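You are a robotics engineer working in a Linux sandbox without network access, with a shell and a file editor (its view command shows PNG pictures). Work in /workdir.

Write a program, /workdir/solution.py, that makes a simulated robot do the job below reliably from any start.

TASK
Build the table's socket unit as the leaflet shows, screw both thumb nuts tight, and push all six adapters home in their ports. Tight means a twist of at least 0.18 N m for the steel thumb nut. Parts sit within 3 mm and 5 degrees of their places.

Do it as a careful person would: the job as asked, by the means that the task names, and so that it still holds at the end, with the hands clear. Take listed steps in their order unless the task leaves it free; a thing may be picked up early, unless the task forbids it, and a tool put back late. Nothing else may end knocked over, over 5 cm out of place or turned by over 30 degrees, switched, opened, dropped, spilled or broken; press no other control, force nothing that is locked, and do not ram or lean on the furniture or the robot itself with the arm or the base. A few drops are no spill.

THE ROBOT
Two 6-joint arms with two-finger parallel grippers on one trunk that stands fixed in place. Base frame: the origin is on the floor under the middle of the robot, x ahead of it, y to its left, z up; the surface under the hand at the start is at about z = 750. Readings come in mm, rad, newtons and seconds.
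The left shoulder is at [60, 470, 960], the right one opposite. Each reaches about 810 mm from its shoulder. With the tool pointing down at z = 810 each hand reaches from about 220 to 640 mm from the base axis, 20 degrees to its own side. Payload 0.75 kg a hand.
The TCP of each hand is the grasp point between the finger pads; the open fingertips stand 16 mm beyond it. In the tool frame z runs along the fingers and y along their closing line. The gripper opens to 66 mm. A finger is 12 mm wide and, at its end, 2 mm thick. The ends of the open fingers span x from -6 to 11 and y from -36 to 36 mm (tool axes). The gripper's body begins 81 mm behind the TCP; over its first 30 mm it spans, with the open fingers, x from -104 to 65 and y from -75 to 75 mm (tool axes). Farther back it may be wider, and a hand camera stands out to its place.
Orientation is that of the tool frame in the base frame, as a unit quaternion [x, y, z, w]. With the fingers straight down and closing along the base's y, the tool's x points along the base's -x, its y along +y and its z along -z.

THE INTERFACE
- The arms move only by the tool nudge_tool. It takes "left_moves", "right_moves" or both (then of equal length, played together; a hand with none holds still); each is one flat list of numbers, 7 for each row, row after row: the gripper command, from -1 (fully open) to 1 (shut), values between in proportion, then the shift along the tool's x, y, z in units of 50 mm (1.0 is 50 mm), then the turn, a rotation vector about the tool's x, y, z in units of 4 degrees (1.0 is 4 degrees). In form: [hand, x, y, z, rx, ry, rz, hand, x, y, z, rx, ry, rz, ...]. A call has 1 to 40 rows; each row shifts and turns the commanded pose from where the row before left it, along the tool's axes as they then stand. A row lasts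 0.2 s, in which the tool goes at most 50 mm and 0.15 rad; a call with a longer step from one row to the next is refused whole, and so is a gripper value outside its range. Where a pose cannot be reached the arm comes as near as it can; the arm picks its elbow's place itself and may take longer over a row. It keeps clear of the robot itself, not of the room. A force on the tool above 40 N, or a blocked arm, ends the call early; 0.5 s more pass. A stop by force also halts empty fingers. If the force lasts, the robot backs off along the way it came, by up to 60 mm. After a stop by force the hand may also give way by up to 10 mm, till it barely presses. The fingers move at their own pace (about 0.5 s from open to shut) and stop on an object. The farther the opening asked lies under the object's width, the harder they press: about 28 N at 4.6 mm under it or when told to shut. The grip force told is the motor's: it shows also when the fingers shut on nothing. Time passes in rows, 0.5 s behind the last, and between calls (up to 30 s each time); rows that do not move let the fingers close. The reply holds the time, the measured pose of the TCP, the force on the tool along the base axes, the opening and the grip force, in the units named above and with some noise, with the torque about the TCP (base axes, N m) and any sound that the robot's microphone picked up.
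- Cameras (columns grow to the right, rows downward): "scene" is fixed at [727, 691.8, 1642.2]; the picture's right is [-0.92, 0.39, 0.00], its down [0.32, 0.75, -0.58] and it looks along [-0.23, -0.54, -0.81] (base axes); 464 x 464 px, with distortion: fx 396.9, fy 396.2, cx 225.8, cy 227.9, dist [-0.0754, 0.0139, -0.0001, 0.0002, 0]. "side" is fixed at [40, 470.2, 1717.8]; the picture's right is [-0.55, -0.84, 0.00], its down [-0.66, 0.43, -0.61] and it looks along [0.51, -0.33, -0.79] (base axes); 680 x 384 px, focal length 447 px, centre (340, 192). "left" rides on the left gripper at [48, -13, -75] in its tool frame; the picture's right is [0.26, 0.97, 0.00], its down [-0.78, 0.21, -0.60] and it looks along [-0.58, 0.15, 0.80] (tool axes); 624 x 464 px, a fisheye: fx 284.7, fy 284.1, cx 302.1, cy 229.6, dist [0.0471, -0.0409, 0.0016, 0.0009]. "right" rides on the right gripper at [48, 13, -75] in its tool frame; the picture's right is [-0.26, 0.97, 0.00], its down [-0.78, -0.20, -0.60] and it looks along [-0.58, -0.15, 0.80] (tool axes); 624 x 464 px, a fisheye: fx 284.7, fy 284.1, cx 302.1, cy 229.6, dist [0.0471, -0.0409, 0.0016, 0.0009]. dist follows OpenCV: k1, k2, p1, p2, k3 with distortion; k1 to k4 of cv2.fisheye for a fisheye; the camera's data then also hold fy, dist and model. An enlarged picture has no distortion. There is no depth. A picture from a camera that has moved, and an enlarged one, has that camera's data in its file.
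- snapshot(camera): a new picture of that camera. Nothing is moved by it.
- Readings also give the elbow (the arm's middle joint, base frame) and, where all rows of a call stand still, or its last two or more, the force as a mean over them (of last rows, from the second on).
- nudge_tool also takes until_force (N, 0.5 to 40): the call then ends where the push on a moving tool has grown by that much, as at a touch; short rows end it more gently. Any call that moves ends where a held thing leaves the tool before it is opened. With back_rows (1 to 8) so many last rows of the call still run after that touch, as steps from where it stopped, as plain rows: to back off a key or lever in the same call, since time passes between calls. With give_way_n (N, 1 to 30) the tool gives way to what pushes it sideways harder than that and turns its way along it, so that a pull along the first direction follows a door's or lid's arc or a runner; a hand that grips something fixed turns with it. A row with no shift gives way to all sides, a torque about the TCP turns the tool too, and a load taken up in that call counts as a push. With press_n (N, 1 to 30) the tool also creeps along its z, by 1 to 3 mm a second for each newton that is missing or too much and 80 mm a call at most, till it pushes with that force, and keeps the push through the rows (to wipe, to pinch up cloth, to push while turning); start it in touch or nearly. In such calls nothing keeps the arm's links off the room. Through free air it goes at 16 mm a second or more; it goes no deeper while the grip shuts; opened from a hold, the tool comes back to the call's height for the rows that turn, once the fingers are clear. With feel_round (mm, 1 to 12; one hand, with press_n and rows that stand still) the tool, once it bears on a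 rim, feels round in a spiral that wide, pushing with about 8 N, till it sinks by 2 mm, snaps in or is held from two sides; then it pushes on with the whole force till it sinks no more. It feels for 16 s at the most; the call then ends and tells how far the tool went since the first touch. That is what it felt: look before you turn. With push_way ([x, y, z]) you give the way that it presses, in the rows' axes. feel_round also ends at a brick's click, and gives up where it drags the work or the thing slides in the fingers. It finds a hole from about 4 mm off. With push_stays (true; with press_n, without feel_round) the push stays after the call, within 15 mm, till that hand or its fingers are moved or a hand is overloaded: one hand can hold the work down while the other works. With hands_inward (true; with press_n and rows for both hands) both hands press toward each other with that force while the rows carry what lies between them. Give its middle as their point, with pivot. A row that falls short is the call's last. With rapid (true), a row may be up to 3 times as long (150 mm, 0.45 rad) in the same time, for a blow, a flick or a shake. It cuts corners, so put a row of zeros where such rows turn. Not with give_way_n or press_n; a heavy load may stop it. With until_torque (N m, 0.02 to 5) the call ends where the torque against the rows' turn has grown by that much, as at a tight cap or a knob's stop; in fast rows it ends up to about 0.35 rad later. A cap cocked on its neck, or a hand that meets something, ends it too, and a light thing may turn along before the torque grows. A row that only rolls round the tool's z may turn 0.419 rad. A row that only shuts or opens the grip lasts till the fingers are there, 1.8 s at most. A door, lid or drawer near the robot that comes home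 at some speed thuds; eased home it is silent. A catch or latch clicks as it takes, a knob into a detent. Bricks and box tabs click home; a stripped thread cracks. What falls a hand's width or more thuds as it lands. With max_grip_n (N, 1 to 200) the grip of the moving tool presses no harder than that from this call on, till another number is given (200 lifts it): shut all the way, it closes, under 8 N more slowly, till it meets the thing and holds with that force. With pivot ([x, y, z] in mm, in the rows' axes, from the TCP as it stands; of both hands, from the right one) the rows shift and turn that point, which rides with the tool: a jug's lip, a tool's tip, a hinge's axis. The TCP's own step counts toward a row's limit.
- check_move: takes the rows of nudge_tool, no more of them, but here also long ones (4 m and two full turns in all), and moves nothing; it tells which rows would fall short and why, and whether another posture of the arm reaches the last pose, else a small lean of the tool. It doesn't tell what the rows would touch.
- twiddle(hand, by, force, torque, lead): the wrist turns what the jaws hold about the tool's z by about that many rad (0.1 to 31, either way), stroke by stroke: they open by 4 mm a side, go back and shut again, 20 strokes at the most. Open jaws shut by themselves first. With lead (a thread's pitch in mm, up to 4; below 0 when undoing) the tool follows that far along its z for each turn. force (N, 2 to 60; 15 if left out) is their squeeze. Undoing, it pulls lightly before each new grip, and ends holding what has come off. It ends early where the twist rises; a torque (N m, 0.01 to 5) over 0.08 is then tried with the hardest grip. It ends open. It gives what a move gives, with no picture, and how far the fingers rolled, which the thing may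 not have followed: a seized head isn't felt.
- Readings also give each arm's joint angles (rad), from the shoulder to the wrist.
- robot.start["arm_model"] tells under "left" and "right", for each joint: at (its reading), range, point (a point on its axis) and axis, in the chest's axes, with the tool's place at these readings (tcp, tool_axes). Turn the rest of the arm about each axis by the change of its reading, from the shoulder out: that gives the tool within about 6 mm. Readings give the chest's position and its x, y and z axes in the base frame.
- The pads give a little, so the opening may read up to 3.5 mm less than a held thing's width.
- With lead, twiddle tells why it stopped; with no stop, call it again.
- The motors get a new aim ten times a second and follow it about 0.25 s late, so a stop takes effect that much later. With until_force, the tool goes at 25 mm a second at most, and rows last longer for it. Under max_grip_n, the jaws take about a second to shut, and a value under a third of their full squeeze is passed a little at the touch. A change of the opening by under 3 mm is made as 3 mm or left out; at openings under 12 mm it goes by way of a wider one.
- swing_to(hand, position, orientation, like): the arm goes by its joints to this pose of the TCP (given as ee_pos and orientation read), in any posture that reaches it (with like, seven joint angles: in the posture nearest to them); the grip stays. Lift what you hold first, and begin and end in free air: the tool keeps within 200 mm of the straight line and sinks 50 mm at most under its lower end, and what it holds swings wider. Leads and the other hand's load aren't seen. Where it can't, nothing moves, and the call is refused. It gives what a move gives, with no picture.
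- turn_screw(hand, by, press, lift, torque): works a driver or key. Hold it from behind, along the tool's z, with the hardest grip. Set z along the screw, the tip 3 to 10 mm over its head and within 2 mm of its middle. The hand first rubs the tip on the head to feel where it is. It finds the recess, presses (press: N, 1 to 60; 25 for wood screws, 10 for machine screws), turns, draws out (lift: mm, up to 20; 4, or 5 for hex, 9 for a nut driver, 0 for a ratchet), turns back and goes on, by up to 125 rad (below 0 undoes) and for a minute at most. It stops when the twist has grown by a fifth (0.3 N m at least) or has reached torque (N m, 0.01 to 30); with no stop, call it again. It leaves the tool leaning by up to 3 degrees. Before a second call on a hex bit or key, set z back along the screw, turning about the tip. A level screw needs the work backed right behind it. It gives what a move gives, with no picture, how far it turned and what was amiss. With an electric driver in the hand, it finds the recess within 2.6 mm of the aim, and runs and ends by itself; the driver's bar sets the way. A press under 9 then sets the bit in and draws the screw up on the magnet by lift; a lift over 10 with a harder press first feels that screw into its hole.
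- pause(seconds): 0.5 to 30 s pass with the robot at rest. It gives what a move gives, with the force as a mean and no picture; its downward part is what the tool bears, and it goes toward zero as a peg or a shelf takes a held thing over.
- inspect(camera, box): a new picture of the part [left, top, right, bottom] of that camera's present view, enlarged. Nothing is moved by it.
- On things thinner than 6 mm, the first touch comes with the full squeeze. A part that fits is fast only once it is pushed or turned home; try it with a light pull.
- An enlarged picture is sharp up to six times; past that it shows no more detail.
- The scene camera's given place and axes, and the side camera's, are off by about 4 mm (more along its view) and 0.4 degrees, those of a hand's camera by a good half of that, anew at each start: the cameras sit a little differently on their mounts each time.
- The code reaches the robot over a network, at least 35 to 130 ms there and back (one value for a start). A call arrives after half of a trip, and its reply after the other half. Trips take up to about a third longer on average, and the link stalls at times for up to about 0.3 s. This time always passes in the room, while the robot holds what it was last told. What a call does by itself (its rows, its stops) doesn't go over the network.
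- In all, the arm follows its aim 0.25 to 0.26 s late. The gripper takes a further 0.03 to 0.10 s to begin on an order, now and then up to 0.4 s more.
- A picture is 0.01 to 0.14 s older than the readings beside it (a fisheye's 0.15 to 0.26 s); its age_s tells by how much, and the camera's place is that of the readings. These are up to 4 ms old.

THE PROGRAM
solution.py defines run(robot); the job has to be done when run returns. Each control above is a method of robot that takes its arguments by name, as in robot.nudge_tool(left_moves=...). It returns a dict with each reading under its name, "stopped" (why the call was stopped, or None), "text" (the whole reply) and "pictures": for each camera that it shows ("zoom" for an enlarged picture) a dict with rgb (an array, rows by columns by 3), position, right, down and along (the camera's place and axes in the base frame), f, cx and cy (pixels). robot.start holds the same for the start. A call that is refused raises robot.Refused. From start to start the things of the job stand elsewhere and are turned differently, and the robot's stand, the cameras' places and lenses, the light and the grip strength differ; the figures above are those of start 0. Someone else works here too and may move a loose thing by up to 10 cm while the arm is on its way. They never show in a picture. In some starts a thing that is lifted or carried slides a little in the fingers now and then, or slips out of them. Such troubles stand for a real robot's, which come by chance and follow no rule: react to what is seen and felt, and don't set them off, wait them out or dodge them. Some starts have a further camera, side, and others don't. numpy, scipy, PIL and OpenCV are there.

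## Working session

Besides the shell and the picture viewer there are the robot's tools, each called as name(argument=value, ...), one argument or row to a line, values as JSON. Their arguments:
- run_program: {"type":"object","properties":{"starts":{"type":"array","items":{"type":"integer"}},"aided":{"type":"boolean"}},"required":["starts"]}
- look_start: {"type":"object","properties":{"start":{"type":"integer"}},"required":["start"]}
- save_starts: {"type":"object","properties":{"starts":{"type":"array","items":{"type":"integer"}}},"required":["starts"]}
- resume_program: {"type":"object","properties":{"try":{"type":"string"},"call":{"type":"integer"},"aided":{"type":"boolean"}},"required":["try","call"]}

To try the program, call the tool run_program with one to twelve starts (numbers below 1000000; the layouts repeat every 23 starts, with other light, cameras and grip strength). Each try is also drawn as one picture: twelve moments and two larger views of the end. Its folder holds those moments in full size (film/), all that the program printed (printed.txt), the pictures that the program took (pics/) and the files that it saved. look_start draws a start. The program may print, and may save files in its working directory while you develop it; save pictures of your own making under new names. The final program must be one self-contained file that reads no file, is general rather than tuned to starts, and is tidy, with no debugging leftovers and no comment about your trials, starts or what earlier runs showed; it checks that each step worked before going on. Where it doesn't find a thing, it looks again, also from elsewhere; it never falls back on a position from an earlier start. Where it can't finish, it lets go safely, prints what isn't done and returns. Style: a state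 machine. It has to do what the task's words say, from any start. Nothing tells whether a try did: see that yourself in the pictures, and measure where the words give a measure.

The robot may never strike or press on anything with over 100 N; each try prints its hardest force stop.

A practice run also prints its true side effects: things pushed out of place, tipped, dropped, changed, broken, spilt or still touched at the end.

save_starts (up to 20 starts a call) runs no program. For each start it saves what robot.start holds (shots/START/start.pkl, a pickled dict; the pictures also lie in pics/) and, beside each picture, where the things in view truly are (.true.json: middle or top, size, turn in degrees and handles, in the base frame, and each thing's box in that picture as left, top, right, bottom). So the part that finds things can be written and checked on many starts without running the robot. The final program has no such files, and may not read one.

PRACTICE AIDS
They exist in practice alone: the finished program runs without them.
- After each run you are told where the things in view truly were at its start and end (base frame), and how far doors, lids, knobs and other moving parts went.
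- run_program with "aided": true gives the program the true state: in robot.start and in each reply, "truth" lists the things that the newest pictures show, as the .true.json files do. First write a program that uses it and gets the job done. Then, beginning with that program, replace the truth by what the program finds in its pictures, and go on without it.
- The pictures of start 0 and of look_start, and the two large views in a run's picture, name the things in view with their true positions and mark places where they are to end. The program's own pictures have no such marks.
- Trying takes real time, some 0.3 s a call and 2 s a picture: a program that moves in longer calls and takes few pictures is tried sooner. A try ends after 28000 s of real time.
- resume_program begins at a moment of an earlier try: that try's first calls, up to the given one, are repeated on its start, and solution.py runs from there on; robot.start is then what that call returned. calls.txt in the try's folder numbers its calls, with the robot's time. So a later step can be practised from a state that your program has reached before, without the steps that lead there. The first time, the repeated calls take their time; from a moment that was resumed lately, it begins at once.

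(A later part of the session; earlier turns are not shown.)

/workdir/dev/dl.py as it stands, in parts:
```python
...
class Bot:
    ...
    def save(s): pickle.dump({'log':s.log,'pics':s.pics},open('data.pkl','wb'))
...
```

run_program(
  starts=[155,156,157,158,159,160,161,162,164,165,166,167],
)

```text
start 155: the program ran to its end; ended at 1871 s after 1069 calls; force stops 2, the hardest at 40 N; side effects: none; picture: runs/044_start155/film.png
truly, at the start (base frame, mm): switch module middle [568.0, 416.0, 772.0], turned -99.0 degrees; mains module middle [420.0, 345.0, 776.0], turned -90.0 degrees; mains module middle [401.0, 32.0, 771.0], turned -56.0 degrees; data module middle [600.0, 360.0, 776.0], turned -90.0 degrees; video module middle [378.0, 143.0, 771.0], turned 130.0 degrees; network module middle [691.0, 361.0, 771.0], turned 45.0 degrees; audio module middle [600.0, 305.0, 776.0], turned -90.0 degrees; socket hood middle [621.0, 13.0, 760.0], turned -90.0 degrees; charger middle [711.0, -355.0, 761.0], turned -134.0 degrees; charger middle [372.0, -157.0, 761.0], turned -178.0 degrees; memory stick middle [500.0, -255.0, 790.0], turned -90.0 degrees; video receiver middle [555.0, -345.0, 795.0], turned -90.0 degrees; network adapter middle [605.0, -345.0, 788.0], turned -90.0 degrees; audio receiver middle [555.0, -255.0, 786.0], turned -90.0 degrees; steel thumb nut middle [413.0, -66.0, 758.0], turned 113.0 degrees; steel thumb nut middle [420.0, -340.0, 766.0], turned -90.0 degrees
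truly, at the end (base frame, mm): switch module middle [515.0, 110.0, 780.0], turned 90.0 degrees; mains module middle [514.0, 70.0, 779.0], turned 89.0 degrees; mains module middle [514.0, 21.0, 779.0], turned -90.0 degrees; data module middle [515.0, -18.0, 779.0], turned -90.0 degrees; video module middle [515.0, -49.0, 779.0], turned 90.0 degrees; network module middle [515.0, -80.0, 779.0], turned -90.0 degrees; audio module middle [514.0, -111.0, 779.0], turned -90.0 degrees; socket hood middle [515.0, -1.0, 783.0], turned -90.0 degrees; charger middle [514.0, 70.0, 812.0], turned 89.0 degrees; charger middle [514.0, 21.0, 812.0], turned 90.0 degrees; memory stick middle [515.0, -18.0, 815.0], turned -91.0 degrees; video receiver middle [515.0, -49.0, 820.0], turned -90.0 degrees; network adapter middle [515.0, -80.0, 814.0], turned -91.0 degrees; audio receiver middle [514.0, -111.0, 811.0], turned -90.0 degrees; steel thumb nut middle [514.0, -143.0, 801.0], turned -95.0 degrees; steel thumb nut middle [515.0, 142.0, 801.0], turned 150.0 degrees
The socket unit is built, both nuts are tight and all six adapters are home.

start 156: the program ran to its end; ended at 1725 s after 1008 calls; force stops 0; side effects: none; picture: runs/044_start156/film.png
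truly, at the start (base frame, mm): switch module middle [425.0, 65.0, 772.0], turned 95.0 degrees; mains module middle [420.0, 345.0, 776.0], turned -90.0 degrees; mains module middle [690.0, 260.0, 771.0], turned -92.0 degrees; data module middle [600.0, 360.0, 776.0], turned -90.0 degrees; video module middle [382.0, -46.0, 771.0], turned 110.0 degrees; network module middle [744.0, 385.0, 771.0], turned -172.0 degrees; audio module middle [600.0, 305.0, 776.0], turned -90.0 degrees; socket hood middle [621.0, 30.0, 760.0], turned -89.0 degrees; charger middle [509.0, -414.0, 761.0], turned -91.0 degrees; charger middle [746.0, -339.0, 761.0], turned -66.0 degrees; memory stick middle [500.0, -255.0, 790.0], turned -90.0 degrees; video receiver middle [555.0, -345.0, 795.0], turned -90.0 degrees; network adapter middle [605.0, -345.0, 788.0], turned -90.0 degrees; audio receiver middle [555.0, -255.0, 786.0], turned -90.0 degrees; steel thumb nut middle [391.0, -98.0, 758.0], turned -103.0 degrees; steel thumb nut middle [420.0, -340.0, 766.0], turned -90.0 degrees
truly, at the end (base frame, mm): switch module middle [515.0, 112.0, 780.0], turned 90.0 degrees; mains module middle [515.0, 73.0, 779.0], turned 90.0 degrees; mains module middle [515.0, 24.0, 779.0], turned -90.0 degrees; data module middle [515.0, -15.0, 779.0], turned -90.0 degrees; video module middle [515.0, -46.0, 779.0], turned 90.0 degrees; network module middle [515.0, -77.0, 779.0], turned 90.0 degrees; audio module middle [515.0, -108.0, 779.0], turned -90.0 degrees; socket hood middle [514.0, 3.0, 783.0], turned -90.0 degrees; charger middle [515.0, 74.0, 812.0], turned 90.0 degrees; charger middle [515.0, 24.0, 812.0], turned 90.0 degrees; memory stick middle [515.0, -15.0, 816.0], turned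 -90.0 degrees; video receiver middle [515.0, -46.0, 820.0], turned -90.0 degrees; network adapter middle [515.0, -77.0, 814.0], turned -90.0 degrees; audio receiver middle [515.0, -108.0, 811.0], turned -90.0 degrees; steel thumb nut middle [515.0, -140.0, 801.0], turned -26.0 degrees; steel thumb nut middle [515.0, 145.0, 801.0], turned -39.0 degrees
The socket unit is built, both nuts are tight and all six adapters are home.

start 157: the program ran to its end; ended at 1572 s after 969 calls; force stops 0; side effects: none; picture: runs/044_start157/film.png
truly, at the start (base frame, mm): switch module middle [389.0, 162.0, 772.0], turned -97.0 degrees; mains module middle [420.0, 345.0, 776.0], turned -90.0 degrees; mains module middle [696.0, 310.0, 771.0], turned -67.0 degrees; data module middle [600.0, 360.0, 776.0], turned -90.0 degrees; video module middle [568.0, 416.0, 771.0], turned 92.0 degrees; network module middle [510.0, 350.0, 776.0], turned -90.0 degrees; audio module middle [600.0, 305.0, 776.0], turned -90.0 degrees; socket hood middle [615.0, 0.0, 760.0], turned -90.0 degrees; charger middle [689.0, -288.0, 761.0], turned -171.0 degrees; charger middle [390.0, 28.0, 761.0], turned -137.0 degrees; memory stick middle [500.0, -255.0, 790.0], turned -90.0 degrees; video receiver middle [555.0, -345.0, 795.0], turned -90.0 degrees; network adapter middle [605.0, -345.0, 788.0], turned -90.0 degrees; audio receiver middle [555.0, -255.0, 786.0], turned -90.0 degrees; steel thumb nut middle [700.0, -405.0, 758.0], turned 155.0 degrees; steel thumb nut middle [420.0, -340.0, 766.0], turned -90.0 degrees
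truly, at the end (base frame, mm): switch module middle [514.0, 110.0, 780.0], turned 90.0 degrees; mains module middle [514.0, 71.0, 779.0], turned 90.0 degrees; mains module middle [514.0, 22.0, 779.0], turned -90.0 degrees; data module middle [515.0, -18.0, 779.0], turned -90.0 degrees; video module middle [515.0, -49.0, 779.0], turned 90.0 degrees; network module middle [515.0, -80.0, 779.0], turned -90.0 degrees; audio module middle [515.0, -111.0, 779.0], turned -90.0 degrees; socket hood middle [514.0, 0.0, 783.0], turned -90.0 degrees; charger middle [514.0, 71.0, 812.0], turned 90.0 degrees; charger middle [514.0, 21.0, 812.0], turned 90.0 degrees; memory stick middle [515.0, -18.0, 815.0], turned -90.0 degrees; video receiver middle [515.0, -49.0, 820.0], turned -90.0 degrees; network adapter middle [515.0, -80.0, 814.0], turned -90.0 degrees; audio receiver middle [515.0, -111.0, 811.0], turned -90.0 degrees; steel thumb nut middle [514.0, 142.0, 801.0], turned -130.0 degrees; steel thumb nut middle [515.0, -143.0, 801.0], turned 118.0 degrees
The socket unit is built, both nuts are tight and all six adapters are home.

start 158: the program ran to its end; ended at 1786 s after 1060 calls; force stops 0; side effects: none; picture: runs/044_start158/film.png
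truly, at the start (base frame, mm): switch module middle [600.0, 200.0, 777.0], turned -90.0 degrees; mains module middle [420.0, 295.0, 776.0], turned -90.0 degrees; mains module middle [540.0, 364.0, 771.0], turned -89.0 degrees; data module middle [600.0, 310.0, 776.0], turned -90.0 degrees; video module middle [401.0, 63.0, 771.0], turned -8.0 degrees; network module middle [744.0, 211.0, 771.0], turned 104.0 degrees; audio module middle [600.0, 255.0, 776.0], turned -90.0 degrees; socket hood middle [625.0, -51.0, 760.0], turned -88.0 degrees; charger middle [398.0, -300.0, 769.0], turned -165.0 degrees; charger middle [383.0, -449.0, 765.0], turned -178.0 degrees; memory stick middle [503.0, -301.0, 790.0], turned -91.0 degrees; video receiver middle [557.0, -392.0, 795.0], turned -91.0 degrees; network adapter middle [607.0, -393.0, 788.0], turned -91.0 degrees; audio receiver middle [558.0, -302.0, 786.0], turned -91.0 degrees; steel thumb nut middle [423.0, -205.0, 758.0], turned -128.0 degrees; steel thumb nut middle [422.0, -385.0, 766.0], turned -91.0 degrees
truly, at the end (base frame, mm): switch module middle [514.0, 60.0, 780.0], turned -90.0 degrees; mains module middle [514.0, 21.0, 779.0], turned 90.0 degrees; mains module middle [514.0, -28.0, 779.0], turned -90.0 degrees; data module middle [513.0, -68.0, 779.0], turned -90.0 degrees; video module middle [513.0, -99.0, 779.0], turned 90.0 degrees; network module middle [513.0, -130.0, 779.0], turned 90.0 degrees; audio module middle [513.0, -160.0, 779.0], turned -90.0 degrees; socket hood middle [513.0, -51.0, 783.0], turned -90.0 degrees; charger middle [514.0, 21.0, 812.0], turned 90.0 degrees; charger middle [514.0, -28.0, 811.0], turned 90.0 degrees; memory stick middle [513.0, -68.0, 816.0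], turned -90.0 degrees; video receiver middle [513.0, -99.0, 820.0], turned -90.0 degrees; network adapter middle [513.0, -130.0, 814.0], turned -90.0 degrees; audio receiver middle [513.0, -161.0, 811.0], turned -91.0 degrees; steel thumb nut middle [513.0, -192.0, 801.0], turned -27.0 degrees; steel thumb nut middle [514.0, 92.0, 801.0], turned -15.0 degrees
The socket unit is built, both nuts are tight and all six adapters are home.

start 159: the program ran to its end; ended at 1718 s after 1008 calls; force stops 0; side effects: none; picture: runs/044_start159/film.png
truly, at the start (base frame, mm): switch module middle [600.0, 250.0, 777.0], turned -90.0 degrees; mains module middle [420.0, 345.0, 776.0], turned -90.0 degrees; mains module middle [384.0, 158.0, 771.0], turned 94.0 degrees; data module middle [600.0, 360.0, 776.0], turned -90.0 degrees; video module middle [381.0, -85.0, 771.0], turned -104.0 degrees; network module middle [688.0, 309.0, 771.0], turned -95.0 degrees; audio module middle [600.0, 305.0, 776.0], turned -90.0 degrees; socket hood middle [613.0, 5.0, 760.0], turned -89.0 degrees; charger middle [540.0, -441.0, 761.0], turned -128.0 degrees; charger middle [719.0, -350.0, 761.0], turned -2.0 degrees; memory stick middle [500.0, -255.0, 790.0], turned -90.0 degrees; video receiver middle [555.0, -345.0, 795.0], turned -90.0 degrees; network adapter middle [605.0, -345.0, 788.0], turned -90.0 degrees; audio receiver middle [555.0, -255.0, 786.0], turned -90.0 degrees; steel thumb nut middle [384.0, -414.0, 758.0], turned -71.0 degrees; steel thumb nut middle [420.0, -340.0, 766.0], turned -90.0 degrees
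truly, at the end (base frame, mm): switch module middle [514.0, 110.0, 780.0], turned -90.0 degrees; mains module middle [514.0, 70.0, 779.0], turned 90.0 degrees; mains module middle [514.0, 21.0, 779.0], turned -90.0 degrees; data module middle [514.0, -19.0, 779.0], turned -90.0 degrees; video module middle [513.0, -49.0, 779.0], turned -90.0 degrees; network module middle [513.0, -80.0, 779.0], turned -90.0 degrees; audio module middle [513.0, -111.0, 779.0], turned -90.0 degrees; socket hood middle [514.0, 0.0, 783.0], turned -90.0 degrees; charger middle [514.0, 70.0, 812.0], turned 90.0 degrees; charger middle [514.0, 21.0, 812.0], turned 90.0 degrees; memory stick middle [514.0, -19.0, 815.0], turned -91.0 degrees; video receiver middle [513.0, -50.0, 820.0], turned -90.0 degrees; network adapter middle [513.0, -81.0, 814.0], turned -90.0 degrees; audio receiver middle [513.0, -111.0, 811.0], turned -90.0 degrees; steel thumb nut middle [514.0, -143.0, 801.0], turned 57.0 degrees; steel thumb nut middle [514.0, 141.0, 801.0], turned 149.0 degrees
The socket unit is built, both nuts are tight and all six adapters are home.

start 160: the program ran to its end; ended at 1629 s after 998 calls; force stops 0; side effects: none; picture: runs/044_start160/film.png
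truly, at the start (base frame, mm): switch module middle [749.0, 297.0, 772.0], turned 180.0 degrees; mains module middle [420.0, 345.0, 776.0], turned -90.0 degrees; mains module middle [510.0, 255.0, 776.0], turned -90.0 degrees; data module middle [600.0, 360.0, 776.0], turned -90.0 degrees; video module middle [443.0, 414.0, 771.0], turned -105.0 degrees; network module middle [629.0, 424.0, 771.0], turned 36.0 degrees; audio module middle [600.0, 305.0, 776.0], turned -90.0 degrees; socket hood middle [615.0, 0.0, 760.0], turned -90.0 degrees; charger middle [373.0, -393.0, 766.0], turned -178.0 degrees; charger middle [394.0, -160.0, 761.0], turned 87.0 degrees; memory stick middle [500.0, -255.0, 790.0], turned -90.0 degrees; video receiver middle [555.0, -345.0, 795.0], turned -90.0 degrees; network adapter middle [605.0, -345.0, 788.0], turned -90.0 degrees; audio receiver middle [555.0, -255.0, 786.0], turned -90.0 degrees; steel thumb nut middle [373.0, -66.0, 758.0], turned 13.0 degrees; steel thumb nut middle [420.0, -340.0, 766.0], turned -90.0 degrees
truly, at the end (base frame, mm): switch module middle [514.0, 111.0, 780.0], turned 90.0 degrees; mains module middle [514.0, 71.0, 779.0], turned 90.0 degrees; mains module middle [514.0, 22.0, 779.0], turned -90.0 degrees; data module middle [515.0, -18.0, 779.0], turned -90.0 degrees; video module middle [514.0, -49.0, 779.0], turned 90.0 degrees; network module middle [514.0, -79.0, 779.0], turned -90.0 degrees; audio module middle [514.0, -110.0, 779.0], turned 90.0 degrees; socket hood middle [515.0, 0.0, 783.0], turned -90.0 degrees; charger middle [514.0, 71.0, 812.0], turned 90.0 degrees; charger middle [514.0, 22.0, 812.0], turned 90.0 degrees; memory stick middle [515.0, -18.0, 815.0], turned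 -90.0 degrees; video receiver middle [514.0, -49.0, 820.0], turned -90.0 degrees; network adapter middle [514.0, -80.0, 813.0], turned -90.0 degrees; audio receiver middle [514.0, -110.0, 811.0], turned -91.0 degrees; steel thumb nut middle [514.0, -142.0, 801.0], turned 83.0 degrees; steel thumb nut middle [515.0, 143.0, 801.0], turned 156.0 degrees
The socket unit is built, both nuts are tight and all six adapters are home.

start 161: the program ran to its end; ended at 1688 s after 1021 calls; force stops 0; side effects: none; picture: runs/044_start161/film.png
truly, at the start (base frame, mm): switch module middle [385.0, 196.0, 772.0], turned -82.0 degrees; mains module middle [420.0, 395.0, 776.0], turned -90.0 degrees; mains module middle [707.0, 337.0, 771.0], turned 57.0 degrees; data module middle [600.0, 410.0, 776.0], turned -90.0 degrees; video module middle [380.0, 91.0, 771.0], turned -82.0 degrees; network module middle [786.0, 457.0, 771.0], turned 148.0 degrees; audio module middle [600.0, 355.0, 776.0], turned -90.0 degrees; socket hood middle [610.0, 58.0, 760.0], turned -88.0 degrees; charger middle [693.0, -234.0, 761.0], turned -162.0 degrees; charger middle [708.0, -343.0, 761.0], turned 84.0 degrees; memory stick middle [500.0, -205.0, 790.0], turned -90.0 degrees; video receiver middle [555.0, -295.0, 795.0], turned -90.0 degrees; network adapter middle [605.0, -295.0, 788.0], turned -90.0 degrees; audio receiver middle [555.0, -205.0, 786.0], turned -90.0 degrees; steel thumb nut middle [456.0, -369.0, 758.0], turned 175.0 degrees; steel thumb nut middle [420.0, -290.0, 766.0], turned -90.0 degrees
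truly, at the end (base frame, mm): switch module middle [514.0, 160.0, 780.0], turned 89.0 degrees; mains module middle [513.0, 120.0, 779.0], turned 89.0 degrees; mains module middle [513.0, 71.0, 779.0], turned 90.0 degrees; data module middle [512.0, 32.0, 779.0], turned -91.0 degrees; video module middle [512.0, 1.0, 779.0], turned -91.0 degrees; network module middle [512.0, -30.0, 779.0], turned 89.0 degrees; audio module middle [511.0, -61.0, 779.0], turned -91.0 degrees; socket hood middle [512.0, 50.0, 783.0], turned -91.0 degrees; charger middle [513.0, 120.0, 812.0], turned 89.0 degrees; charger middle [513.0, 71.0, 812.0], turned 90.0 degrees; memory stick middle [512.0, 32.0, 815.0], turned -91.0 degrees; video receiver middle [512.0, 0.0, 820.0], turned -90.0 degrees; network adapter middle [512.0, -30.0, 814.0], turned -91.0 degrees; audio receiver middle [511.0, -61.0, 811.0], turned -91.0 degrees; steel thumb nut middle [514.0, 192.0, 801.0], turned 61.0 degrees; steel thumb nut middle [511.0, -93.0, 801.0], turned 79.0 degrees
The socket unit is built, both nuts are tight and all six adapters are home.

start 162: the program ran to its end; ended at 2132 s after 1225 calls; force stops 0; side effects: none; picture: runs/044_start162/film.png
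truly, at the start (base frame, mm): switch module middle [680.0, 240.0, 772.0], turned 35.0 degrees; mains module middle [420.0, 245.0, 776.0], turned -90.0 degrees; mains module middle [574.0, 324.0, 771.0], turned -91.0 degrees; data module middle [600.0, 260.0, 776.0], turned -90.0 degrees; video module middle [702.0, 161.0, 771.0], turned 110.0 degrees; network module middle [746.0, 251.0, 771.0], turned 48.0 degrees; audio module middle [600.0, 205.0, 776.0], turned -90.0 degrees; socket hood middle [616.0, -76.0, 760.0], turned -89.0 degrees; charger middle [378.0, -133.0, 761.0], turned -69.0 degrees; charger middle [367.0, -481.0, 765.0], turned 9.0 degrees; memory stick middle [500.0, -355.0, 790.0], turned -90.0 degrees; video receiver middle [555.0, -445.0, 795.0], turned -90.0 degrees; network adapter middle [605.0, -445.0, 788.0], turned -90.0 degrees; audio receiver middle [555.0, -355.0, 786.0], turned -90.0 degrees; steel thumb nut middle [583.0, -527.0, 758.0], turned -127.0 degrees; steel thumb nut middle [420.0, -440.0, 766.0], turned -90.0 degrees
truly, at the end (base frame, mm): switch module middle [516.0, 9.0, 780.0], turned 89.0 degrees; mains module middle [515.0, -30.0, 779.0], turned -91.0 degrees; mains module middle [514.0, -79.0, 779.0], turned -91.0 degrees; data module middle [514.0, -119.0, 779.0], turned -91.0 degrees; video module middle [513.0, -150.0, 779.0], turned 90.0 degrees; network module middle [513.0, -181.0, 779.0], turned 89.0 degrees; audio module middle [513.0, -211.0, 779.0], turned -91.0 degrees; socket hood middle [515.0, -100.0, 783.0], turned -91.0 degrees; charger middle [515.0, -30.0, 812.0], turned 89.0 degrees; charger middle [514.0, -80.0, 812.0], turned 89.0 degrees; memory stick middle [514.0, -118.0, 815.0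], turned -91.0 degrees; video receiver middle [514.0, -150.0, 821.0], turned -90.0 degrees; network adapter middle [513.0, -181.0, 814.0], turned -91.0 degrees; audio receiver middle [513.0, -211.0, 811.0], turned -90.0 degrees; steel thumb nut middle [516.0, 41.0, 801.0], turned -140.0 degrees; steel thumb nut middle [512.0, -243.0, 801.0], turned 155.0 degrees
The socket unit is built, both nuts are tight and all six adapters are home.

start 164: the program ran to its end; ended at 1539 s after 948 calls; force stops 0; side effects: none; picture: runs/044_start164/film.png
truly, at the start (base frame, mm): switch module middle [689.0, 311.0, 772.0], turned -43.0 degrees; mains module middle [420.0, 345.0, 776.0], turned -90.0 degrees; mains module middle [756.0, 264.0, 771.0], turned 98.0 degrees; data module middle [600.0, 360.0, 776.0], turned -90.0 degrees; video module middle [687.0, 417.0, 771.0], turned -165.0 degrees; network module middle [389.0, 79.0, 771.0], turned 11.0 degrees; audio module middle [600.0, 305.0, 776.0], turned -90.0 degrees; socket hood middle [612.0, -12.0, 760.0], turned -88.0 degrees; charger middle [729.0, -301.0, 761.0], turned -171.0 degrees; charger middle [393.0, -160.0, 761.0], turned -177.0 degrees; memory stick middle [504.0, -258.0, 790.0], turned -91.0 degrees; video receiver middle [558.0, -349.0, 795.0], turned -91.0 degrees; network adapter middle [608.0, -350.0, 788.0], turned -91.0 degrees; audio receiver middle [559.0, -259.0, 786.0], turned -91.0 degrees; steel thumb nut middle [420.0, -94.0, 758.0], turned -42.0 degrees; steel thumb nut middle [423.0, -342.0, 766.0], turned -91.0 degrees
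truly, at the end (base frame, mm): switch module middle [514.0, 108.0, 780.0], turned -90.0 degrees; mains module middle [513.0, 68.0, 779.0], turned 90.0 degrees; mains module middle [513.0, 19.0, 779.0], turned 90.0 degrees; data module middle [513.0, -20.0, 779.0], turned -90.0 degrees; video module middle [513.0, -51.0, 779.0], turned 90.0 degrees; network module middle [513.0, -82.0, 779.0], turned 90.0 degrees; audio module middle [513.0, -113.0, 779.0], turned -90.0 degrees; socket hood middle [512.0, -2.0, 783.0], turned -90.0 degrees; charger middle [513.0, 69.0, 812.0], turned 90.0 degrees; charger middle [513.0, 19.0, 812.0], turned 90.0 degrees; memory stick middle [513.0, -20.0, 815.0], turned -90.0 degrees; video receiver middle [513.0, -51.0, 821.0], turned -90.0 degrees; network adapter middle [513.0, -82.0, 814.0], turned -90.0 degrees; audio receiver middle [513.0, -113.0, 811.0], turned -91.0 degrees; steel thumb nut middle [514.0, 140.0, 801.0], turned -99.0 degrees; steel thumb nut middle [513.0, -145.0, 801.0], turned -27.0 degrees
The socket unit is built, both nuts are tight and all six adapters are home.

start 165: the program ran to its end; ended at 1902 s after 1181 calls; force stops 0; side effects: none; picture: runs/044_start165/film.png
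truly, at the start (base frame, mm): switch module middle [472.0, 45.0, 772.0], turned -88.0 degrees; mains module middle [470.0, 245.0, 776.0], turned -90.0 degrees; mains module middle [593.0, 317.0, 771.0], turned 93.0 degrees; data module middle [650.0, 260.0, 776.0], turned -90.0 degrees; video module middle [470.0, 150.0, 776.0], turned -90.0 degrees; network module middle [493.0, 318.0, 771.0], turned -14.0 degrees; audio module middle [650.0, 205.0, 776.0], turned -90.0 degrees; socket hood middle [669.0, -75.0, 760.0], turned -89.0 degrees; charger middle [435.0, -506.0, 761.0], turned 12.0 degrees; charger middle [423.0, -313.0, 766.0], turned -2.0 degrees; memory stick middle [550.0, -355.0, 790.0], turned -90.0 degrees; video receiver middle [605.0, -445.0, 795.0], turned -90.0 degrees; network adapter middle [655.0, -445.0, 788.0], turned -90.0 degrees; audio receiver middle [605.0, -355.0, 786.0], turned -90.0 degrees; steel thumb nut middle [428.0, -245.0, 758.0], turned 147.0 degrees; steel thumb nut middle [470.0, -440.0, 766.0], turned -90.0 degrees
truly, at the end (base frame, mm): switch module middle [564.0, 8.0, 780.0], turned -91.0 degrees; mains module middle [564.0, -31.0, 779.0], turned -91.0 degrees; mains module middle [563.0, -80.0, 779.0], turned 90.0 degrees; data module middle [563.0, -120.0, 779.0], turned -91.0 degrees; video module middle [563.0, -151.0, 779.0], turned -91.0 degrees; network module middle [562.0, -182.0, 779.0], turned 89.0 degrees; audio module middle [562.0, -213.0, 779.0], turned -91.0 degrees; socket hood middle [563.0, -103.0, 783.0], turned -91.0 degrees; charger middle [564.0, -31.0, 812.0], turned 89.0 degrees; charger middle [563.0, -81.0, 812.0], turned 90.0 degrees; memory stick middle [563.0, -121.0, 816.0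], turned -90.0 degrees; video receiver middle [563.0, -151.0, 821.0], turned -91.0 degrees; network adapter middle [562.0, -182.0, 814.0], turned -90.0 degrees; audio receiver middle [562.0, -213.0, 811.0], turned -91.0 degrees; steel thumb nut middle [565.0, 40.0, 801.0], turned -54.0 degrees; steel thumb nut middle [562.0, -244.0, 801.0], turned 158.0 degrees
The socket unit is built, both nuts are tight and all six adapters are home.

start 166: the program ran to its end; ended at 1616 s after 988 calls; force stops 0; side effects: none; picture: runs/044_start166/film.png
truly, at the start (base frame, mm): switch module middle [388.0, 52.0, 772.0], turned 61.0 degrees; mains module middle [420.0, 345.0, 776.0], turned -90.0 degrees; mains module middle [510.0, 255.0, 776.0], turned -90.0 degrees; data module middle [600.0, 360.0, 776.0], turned -90.0 degrees; video module middle [404.0, -40.0, 771.0], turned -166.0 degrees; network module middle [724.0, 264.0, 771.0], turned -38.0 degrees; audio module middle [600.0, 305.0, 776.0], turned -90.0 degrees; socket hood middle [618.0, 1.0, 760.0], turned -89.0 degrees; charger middle [562.0, -176.0, 771.0], turned -179.0 degrees; charger middle [401.0, -145.0, 761.0], turned -161.0 degrees; memory stick middle [505.0, -262.0, 790.0], turned -95.0 degrees; video receiver middle [552.0, -356.0, 795.0], turned -95.0 degrees; network adapter middle [602.0, -360.0, 788.0], turned -95.0 degrees; audio receiver middle [560.0, -266.0, 786.0], turned -95.0 degrees; steel thumb nut middle [392.0, -253.0, 766.0], turned -109.0 degrees; steel thumb nut middle [418.0, -340.0, 766.0], turned -95.0 degrees
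truly, at the end (base frame, mm): switch module middle [514.0, 109.0, 780.0], turned 90.0 degrees; mains module middle [514.0, 70.0, 779.0], turned 90.0 degrees; mains module middle [513.0, 20.0, 779.0], turned -90.0 degrees; data module middle [513.0, -19.0, 779.0], turned -90.0 degrees; video module middle [513.0, -50.0, 779.0], turned -90.0 degrees; network module middle [513.0, -81.0, 779.0], turned -90.0 degrees; audio module middle [513.0, -112.0, 779.0], turned -90.0 degrees; socket hood middle [513.0, -2.0, 783.0], turned -90.0 degrees; charger middle [514.0, 70.0, 812.0], turned 90.0 degrees; charger middle [513.0, 20.0, 812.0], turned 90.0 degrees; memory stick middle [513.0, -20.0, 816.0], turned -90.0 degrees; video receiver middle [513.0, -50.0, 821.0], turned -90.0 degrees; network adapter middle [513.0, -81.0, 814.0], turned -90.0 degrees; audio receiver middle [513.0, -112.0, 811.0], turned -91.0 degrees; steel thumb nut middle [513.0, -143.0, 801.0], turned -51.0 degrees; steel thumb nut middle [514.0, 141.0, 801.0], turned 152.0 degrees
The socket unit is built, both nuts are tight and all six adapters are home.

start 167: the program ran to its end; ended at 1606 s after 959 calls; force stops 0; side effects: none; picture: runs/044_start167/film.png
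truly, at the start (base frame, mm): switch module middle [755.0, 321.0, 772.0], turned 166.0 degrees; mains module middle [420.0, 345.0, 776.0], turned -90.0 degrees; mains module middle [510.0, 255.0, 776.0], turned -90.0 degrees; data module middle [600.0, 360.0, 776.0], turned -90.0 degrees; video module middle [373.0, 48.0, 771.0], turned -65.0 degrees; network module middle [771.0, 384.0, 771.0], turned -100.0 degrees; audio module middle [600.0, 305.0, 776.0], turned -90.0 degrees; socket hood middle [615.0, 0.0, 760.0], turned -90.0 degrees; charger middle [431.0, -60.0, 761.0], turned 76.0 degrees; charger middle [424.0, -166.0, 761.0], turned 158.0 degrees; memory stick middle [501.0, -269.0, 790.0], turned -86.0 degrees; video receiver middle [562.0, -355.0, 795.0], turned -86.0 degrees; network adapter middle [612.0, -352.0, 788.0], turned -86.0 degrees; audio receiver middle [556.0, -265.0, 786.0], turned -86.0 degrees; steel thumb nut middle [682.0, -321.0, 758.0], turned 105.0 degrees; steel thumb nut middle [427.0, -360.0, 766.0], turned -86.0 degrees
truly, at the end (base frame, mm): switch module middle [513.0, 110.0, 780.0], turned 90.0 degrees; mains module middle [513.0, 70.0, 779.0], turned 90.0 degrees; mains module middle [513.0, 21.0, 779.0], turned -90.0 degrees; data module middle [513.0, -19.0, 779.0], turned -90.0 degrees; video module middle [513.0, -49.0, 779.0], turned -90.0 degrees; network module middle [513.0, -80.0, 779.0], turned 90.0 degrees; audio module middle [513.0, -111.0, 779.0], turned -90.0 degrees; socket hood middle [512.0, 0.0, 783.0], turned -90.0 degrees; charger middle [513.0, 71.0, 812.0], turned 90.0 degrees; charger middle [513.0, 21.0, 812.0], turned 90.0 degrees; memory stick middle [513.0, -19.0, 816.0], turned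 -90.0 degrees; video receiver middle [513.0, -50.0, 820.0], turned -89.0 degrees; network adapter middle [513.0, -81.0, 814.0], turned -89.0 degrees; audio receiver middle [513.0, -111.0, 811.0], turned -90.0 degrees; steel thumb nut middle [513.0, 142.0, 801.0], turned 159.0 degrees; steel thumb nut middle [514.0, -143.0, 801.0], turned -116.0 degrees
The socket unit is built, both nuts are tight and all six adapters are home.
```

```bash
cd /workdir; cmp solution.py /tmp/solution_final_2115.py && echo same; ls runs | grep ^044; ls runs/044_start155; head -c 1500 runs/044_start155/calls.txt; echo; for d in runs/044_start*; do echo "== $d"; cat $d/printed.txt | head -20; done
```

```text
same
044_start155
044_start156
044_start157
044_start158
044_start159
044_start160
044_start161
044_start162
044_start164
044_start165
044_start166
044_start167
calls.txt
film
film.png
pics
printed.txt
solution.py
1 1.2 s swing_to
2 4.0 s nudge_tool
3 4.8 s swing_to
4 6.8 s nudge_tool
5 6.9 s snapshot
6 13.1 s nudge_tool
7 13.2 s inspect
8 16.9 s nudge_tool
9 17.0 s inspect
10 20.7 s nudge_tool
11 20.8 s inspect
12 29.3 s nudge_tool
13 29.4 s inspect
14 32.5 s nudge_tool
15 35.5 s nudge_tool
16 35.5 s snapshot
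17 41.4 s nudge_tool
18 41.4 s inspect
19 45.1 s nudge_tool
20 45.2 s inspect
21 52.2 s nudge_tool
22 52.2 s inspect
23 55.9 s nudge_tool
24 56.0 s inspect
25 62.5 s nudge_tool
26 62.6 s snapshot
27 63.0 s inspect
28 63.6 s inspect
29 64.1 s inspect
30 64.8 s inspect
31 66.2 s inspect
32 67.5 s inspect
33 68.9 s inspect
34 70.0 s inspect
35 70.4 s inspect
36 71.0 s inspect
37 72.1 s inspect
38 73.8 s inspect
39 74.3 s inspect
40 76.8 s nudge_tool
41 76.9 s snapshot
42 77.7 s inspect
43 78.3 s inspect
44 79.9 s inspect
45 80.3 s inspect
46 80.9 s inspect
47 81.3 s inspect
48 86.8 s nudge_tool
49 89.0 s nudge_tool
50 89.1 s snapshot
51 89.6 s inspect
52 90.1 s inspect
53 90.7 s inspect
54 91.6 s inspect
55 92.0 s inspect
56 92.7 s inspect
57 96.9 s nudge_tool
58 96.9 s snapshot
59 97.8 s inspect
60 100.8 s nudge_tool
61 100.9 s snapshot
62 101.4 s inspect
63 104.3 s nudge_tool
64 104.3 s inspect
65 106.6 s nudge_tool
66 106.7 s inspect
67 106.9 s inspect
68 107.2 s inspect
69 109.6 s nudge_tool
70 109.7 s inspect
71 112.2 s nudge_tool
72 112.2 s inspect
73 114.3 s nudge_tool
74 114.4 s inspect
75 116.8 s nudge_tool
76 116.9 s inspect
77 122.3 s nudge_tool
78 125.5 s nudge_tool
79 1
== runs/044_start155
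The socket unit is built, both nuts are tight and all six adapters are home.
== runs/044_start156
The socket unit is built, both nuts are tight and all six adapters are home.
== runs/044_start157
The socket unit is built, both nuts are tight and all six adapters are home.
== runs/044_start158
The socket unit is built, both nuts are tight and all six adapters are home.
== runs/044_start159
The socket unit is built, both nuts are tight and all six adapters are home.
== runs/044_start160
The socket unit is built, both nuts are tight and all six adapters are home.
== runs/044_start161
The socket unit is built, both nuts are tight and all six adapters are home.
== runs/044_start162
The socket unit is built, both nuts are tight and all six adapters are home.
== runs/044_start164
The socket unit is built, both nuts are tight and all six adapters are home.
== runs/044_start165
The socket unit is built, both nuts are tight and all six adapters are home.
== runs/044_start166
The socket unit is built, both nuts are tight and all six adapters are home.
== runs/044_start167
The socket unit is built, both nuts are tight and all six adapters are home.
```

```bash
cd /workdir; for d in runs/044_start*; do echo "== $d: $(wc -l < $d/calls.txt) calls"; grep -n -i -E "thud|left the tool|slip|drop|40 N|force on the tool|overload|crack" $d/calls.txt | cut -c1-260 | head -12; done
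```

```text
== runs/044_start155: 1069 calls
== runs/044_start156: 1008 calls
== runs/044_start157: 969 calls
== runs/044_start158: 1060 calls
== runs/044_start159: 1008 calls
== runs/044_start160: 998 calls
== runs/044_start161: 1021 calls
== runs/044_start162: 1225 calls
== runs/044_start164: 948 calls
== runs/044_start165: 1181 calls
== runs/044_start166: 988 calls
== runs/044_start167: 959 calls
```

```bash
cd /workdir; cat runs/044_start*/calls.txt | sed -E 's/^[0-9]+ [0-9.]+ s //' | sort | uniq -c | sort -rn | head -20; ls runs/044_start155/film; ls runs/044_start155/pics | wc -l; ls runs/044_start155/pics | head -20; cat runs/044_start155/pics/$(ls runs/044_start155/pics | grep json | head -1); wc -l solution.py
```

```text
   8902 nudge_tool
   2973 inspect
    438 swing_to
    121 snapshot
00_0s.png
01_63s.png
02_98s.png
03_164s.png
04_271s.png
05_421s.png
06_600s.png
07_836s.png
08_1050s.png
09_1294s.png
10_1516s.png
11_1871s.png
558
000_left.json
000_left.png
000_right.json
000_right.png
000_scene.json
000_scene.png
000_side.json
000_side.png
006_left.json
006_left.png
009_zoom.json
009_zoom.png
011_zoom.json
011_zoom.png
014_zoom.json
014_zoom.png
017_zoom.json
017_zoom.png
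021_right.json
021_right.png
{"position": [326.9, 172.6, 1094.9], "right": [-0.2524, 0.9676, 0.0108], "down": [0.7839, 0.1979, 0.5885], "along": [0.5673, 0.157, -0.8084], "f": 284.7, "cx": 302.1, "cy": 229.6, "fy": 284.1, "dist": [0.0471, -0.0409, 0.0016, 0.0009], "model": "fisheye", "age_s": 0.233}2942 solution.py
```

View /workdir/runs/044_start155/film.png

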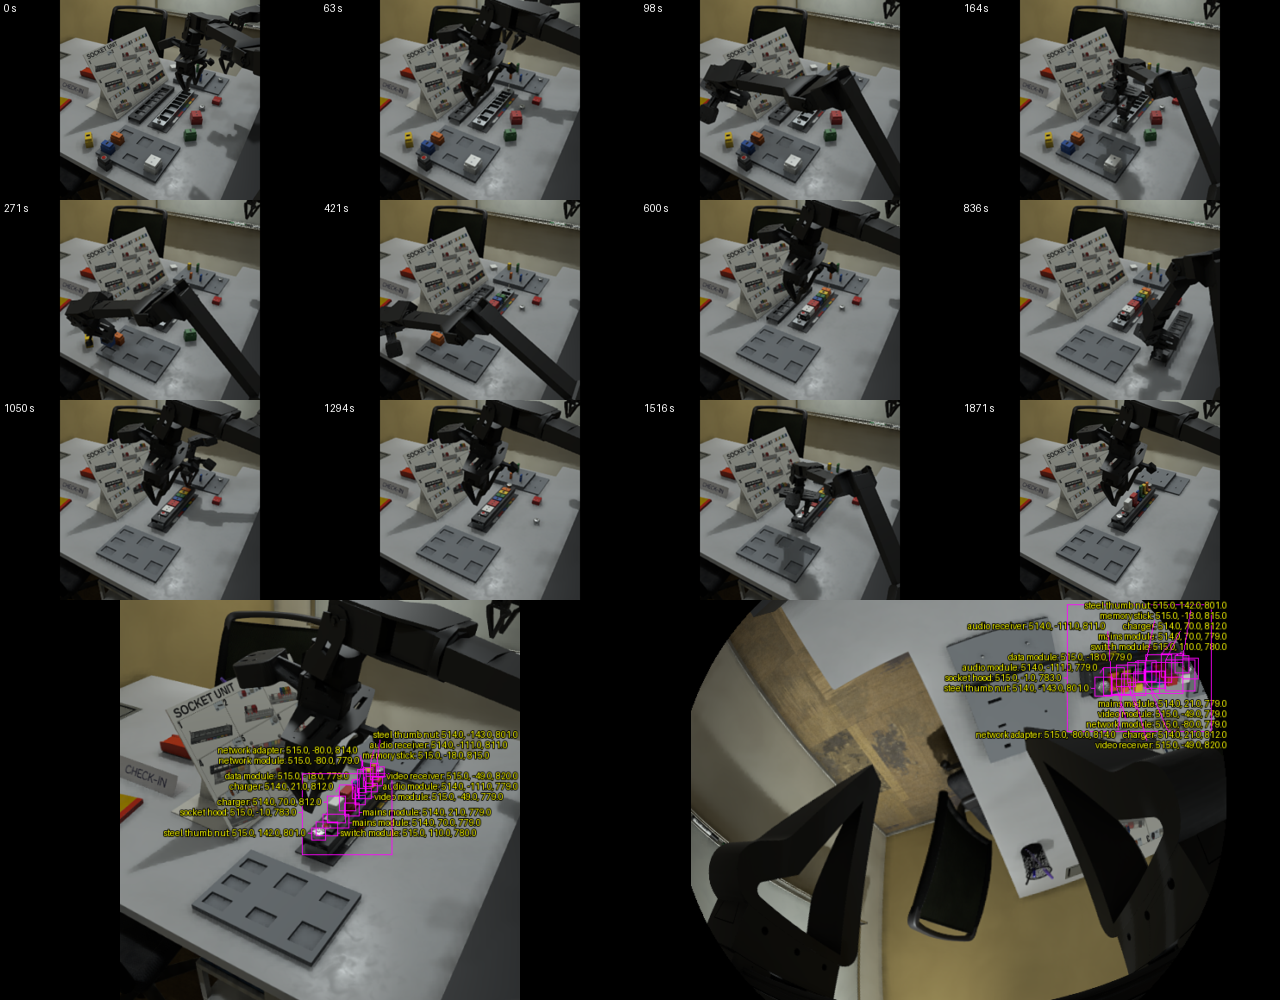

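View /workdir/runs/044_start162/film.png

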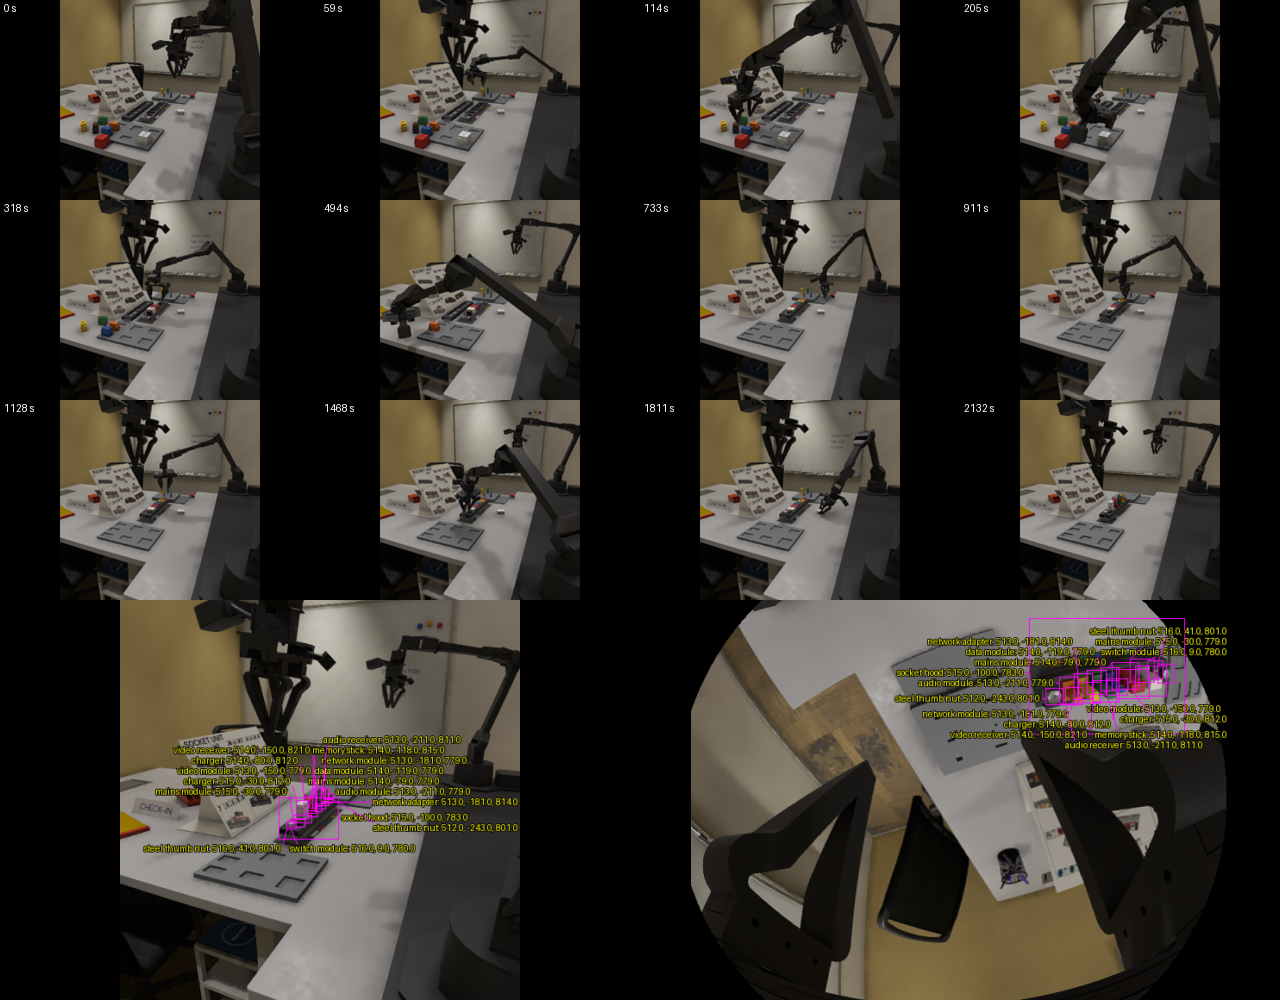

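```bash
cd /workdir; python3 - <<'E'
from PIL import Image
import glob
fs=sorted(glob.glob('runs/044_start155/film/*.png'))
sel=[fs[i] for i in (0,6,7,8,9,10)]
ims=[Image.open(f).convert('RGB') for f in sel]
w,h=ims[0].size
print(w,h)
S=Image.new('RGB',(3*w,2*h))
for i,im in enumerate(ims): S.paste(im,((i%3)*w,(i//3)*h))
S.save('/tmp/f155_sel.png')
E
python3 - <<'E'
import glob,re
# long gaps in calls / timeline by swing
for s in (155,162,165):
    L=[l.split() for l in open(f'/workdir/runs/044_start{s}/calls.txt')]
    print(s,[ (int(l[0]),round(float(l[1]))) for l in L if l[3]=='snapshot'])
E
```

```text
640 400
155 [(5, 7), (16, 36), (26, 63), (41, 77), (50, 89), (58, 97), (61, 101), (271, 399), (460, 707), (474, 761), (480, 790)]
162 [(5, 6), (17, 42), (28, 74), (43, 87), (49, 96), (59, 106), (238, 359), (677, 1192), (702, 1267)]
165 [(5, 6), (17, 42), (28, 73), (37, 83), (45, 97), (55, 108), (57, 111), (59, 118), (62, 127), (449, 692)]
```

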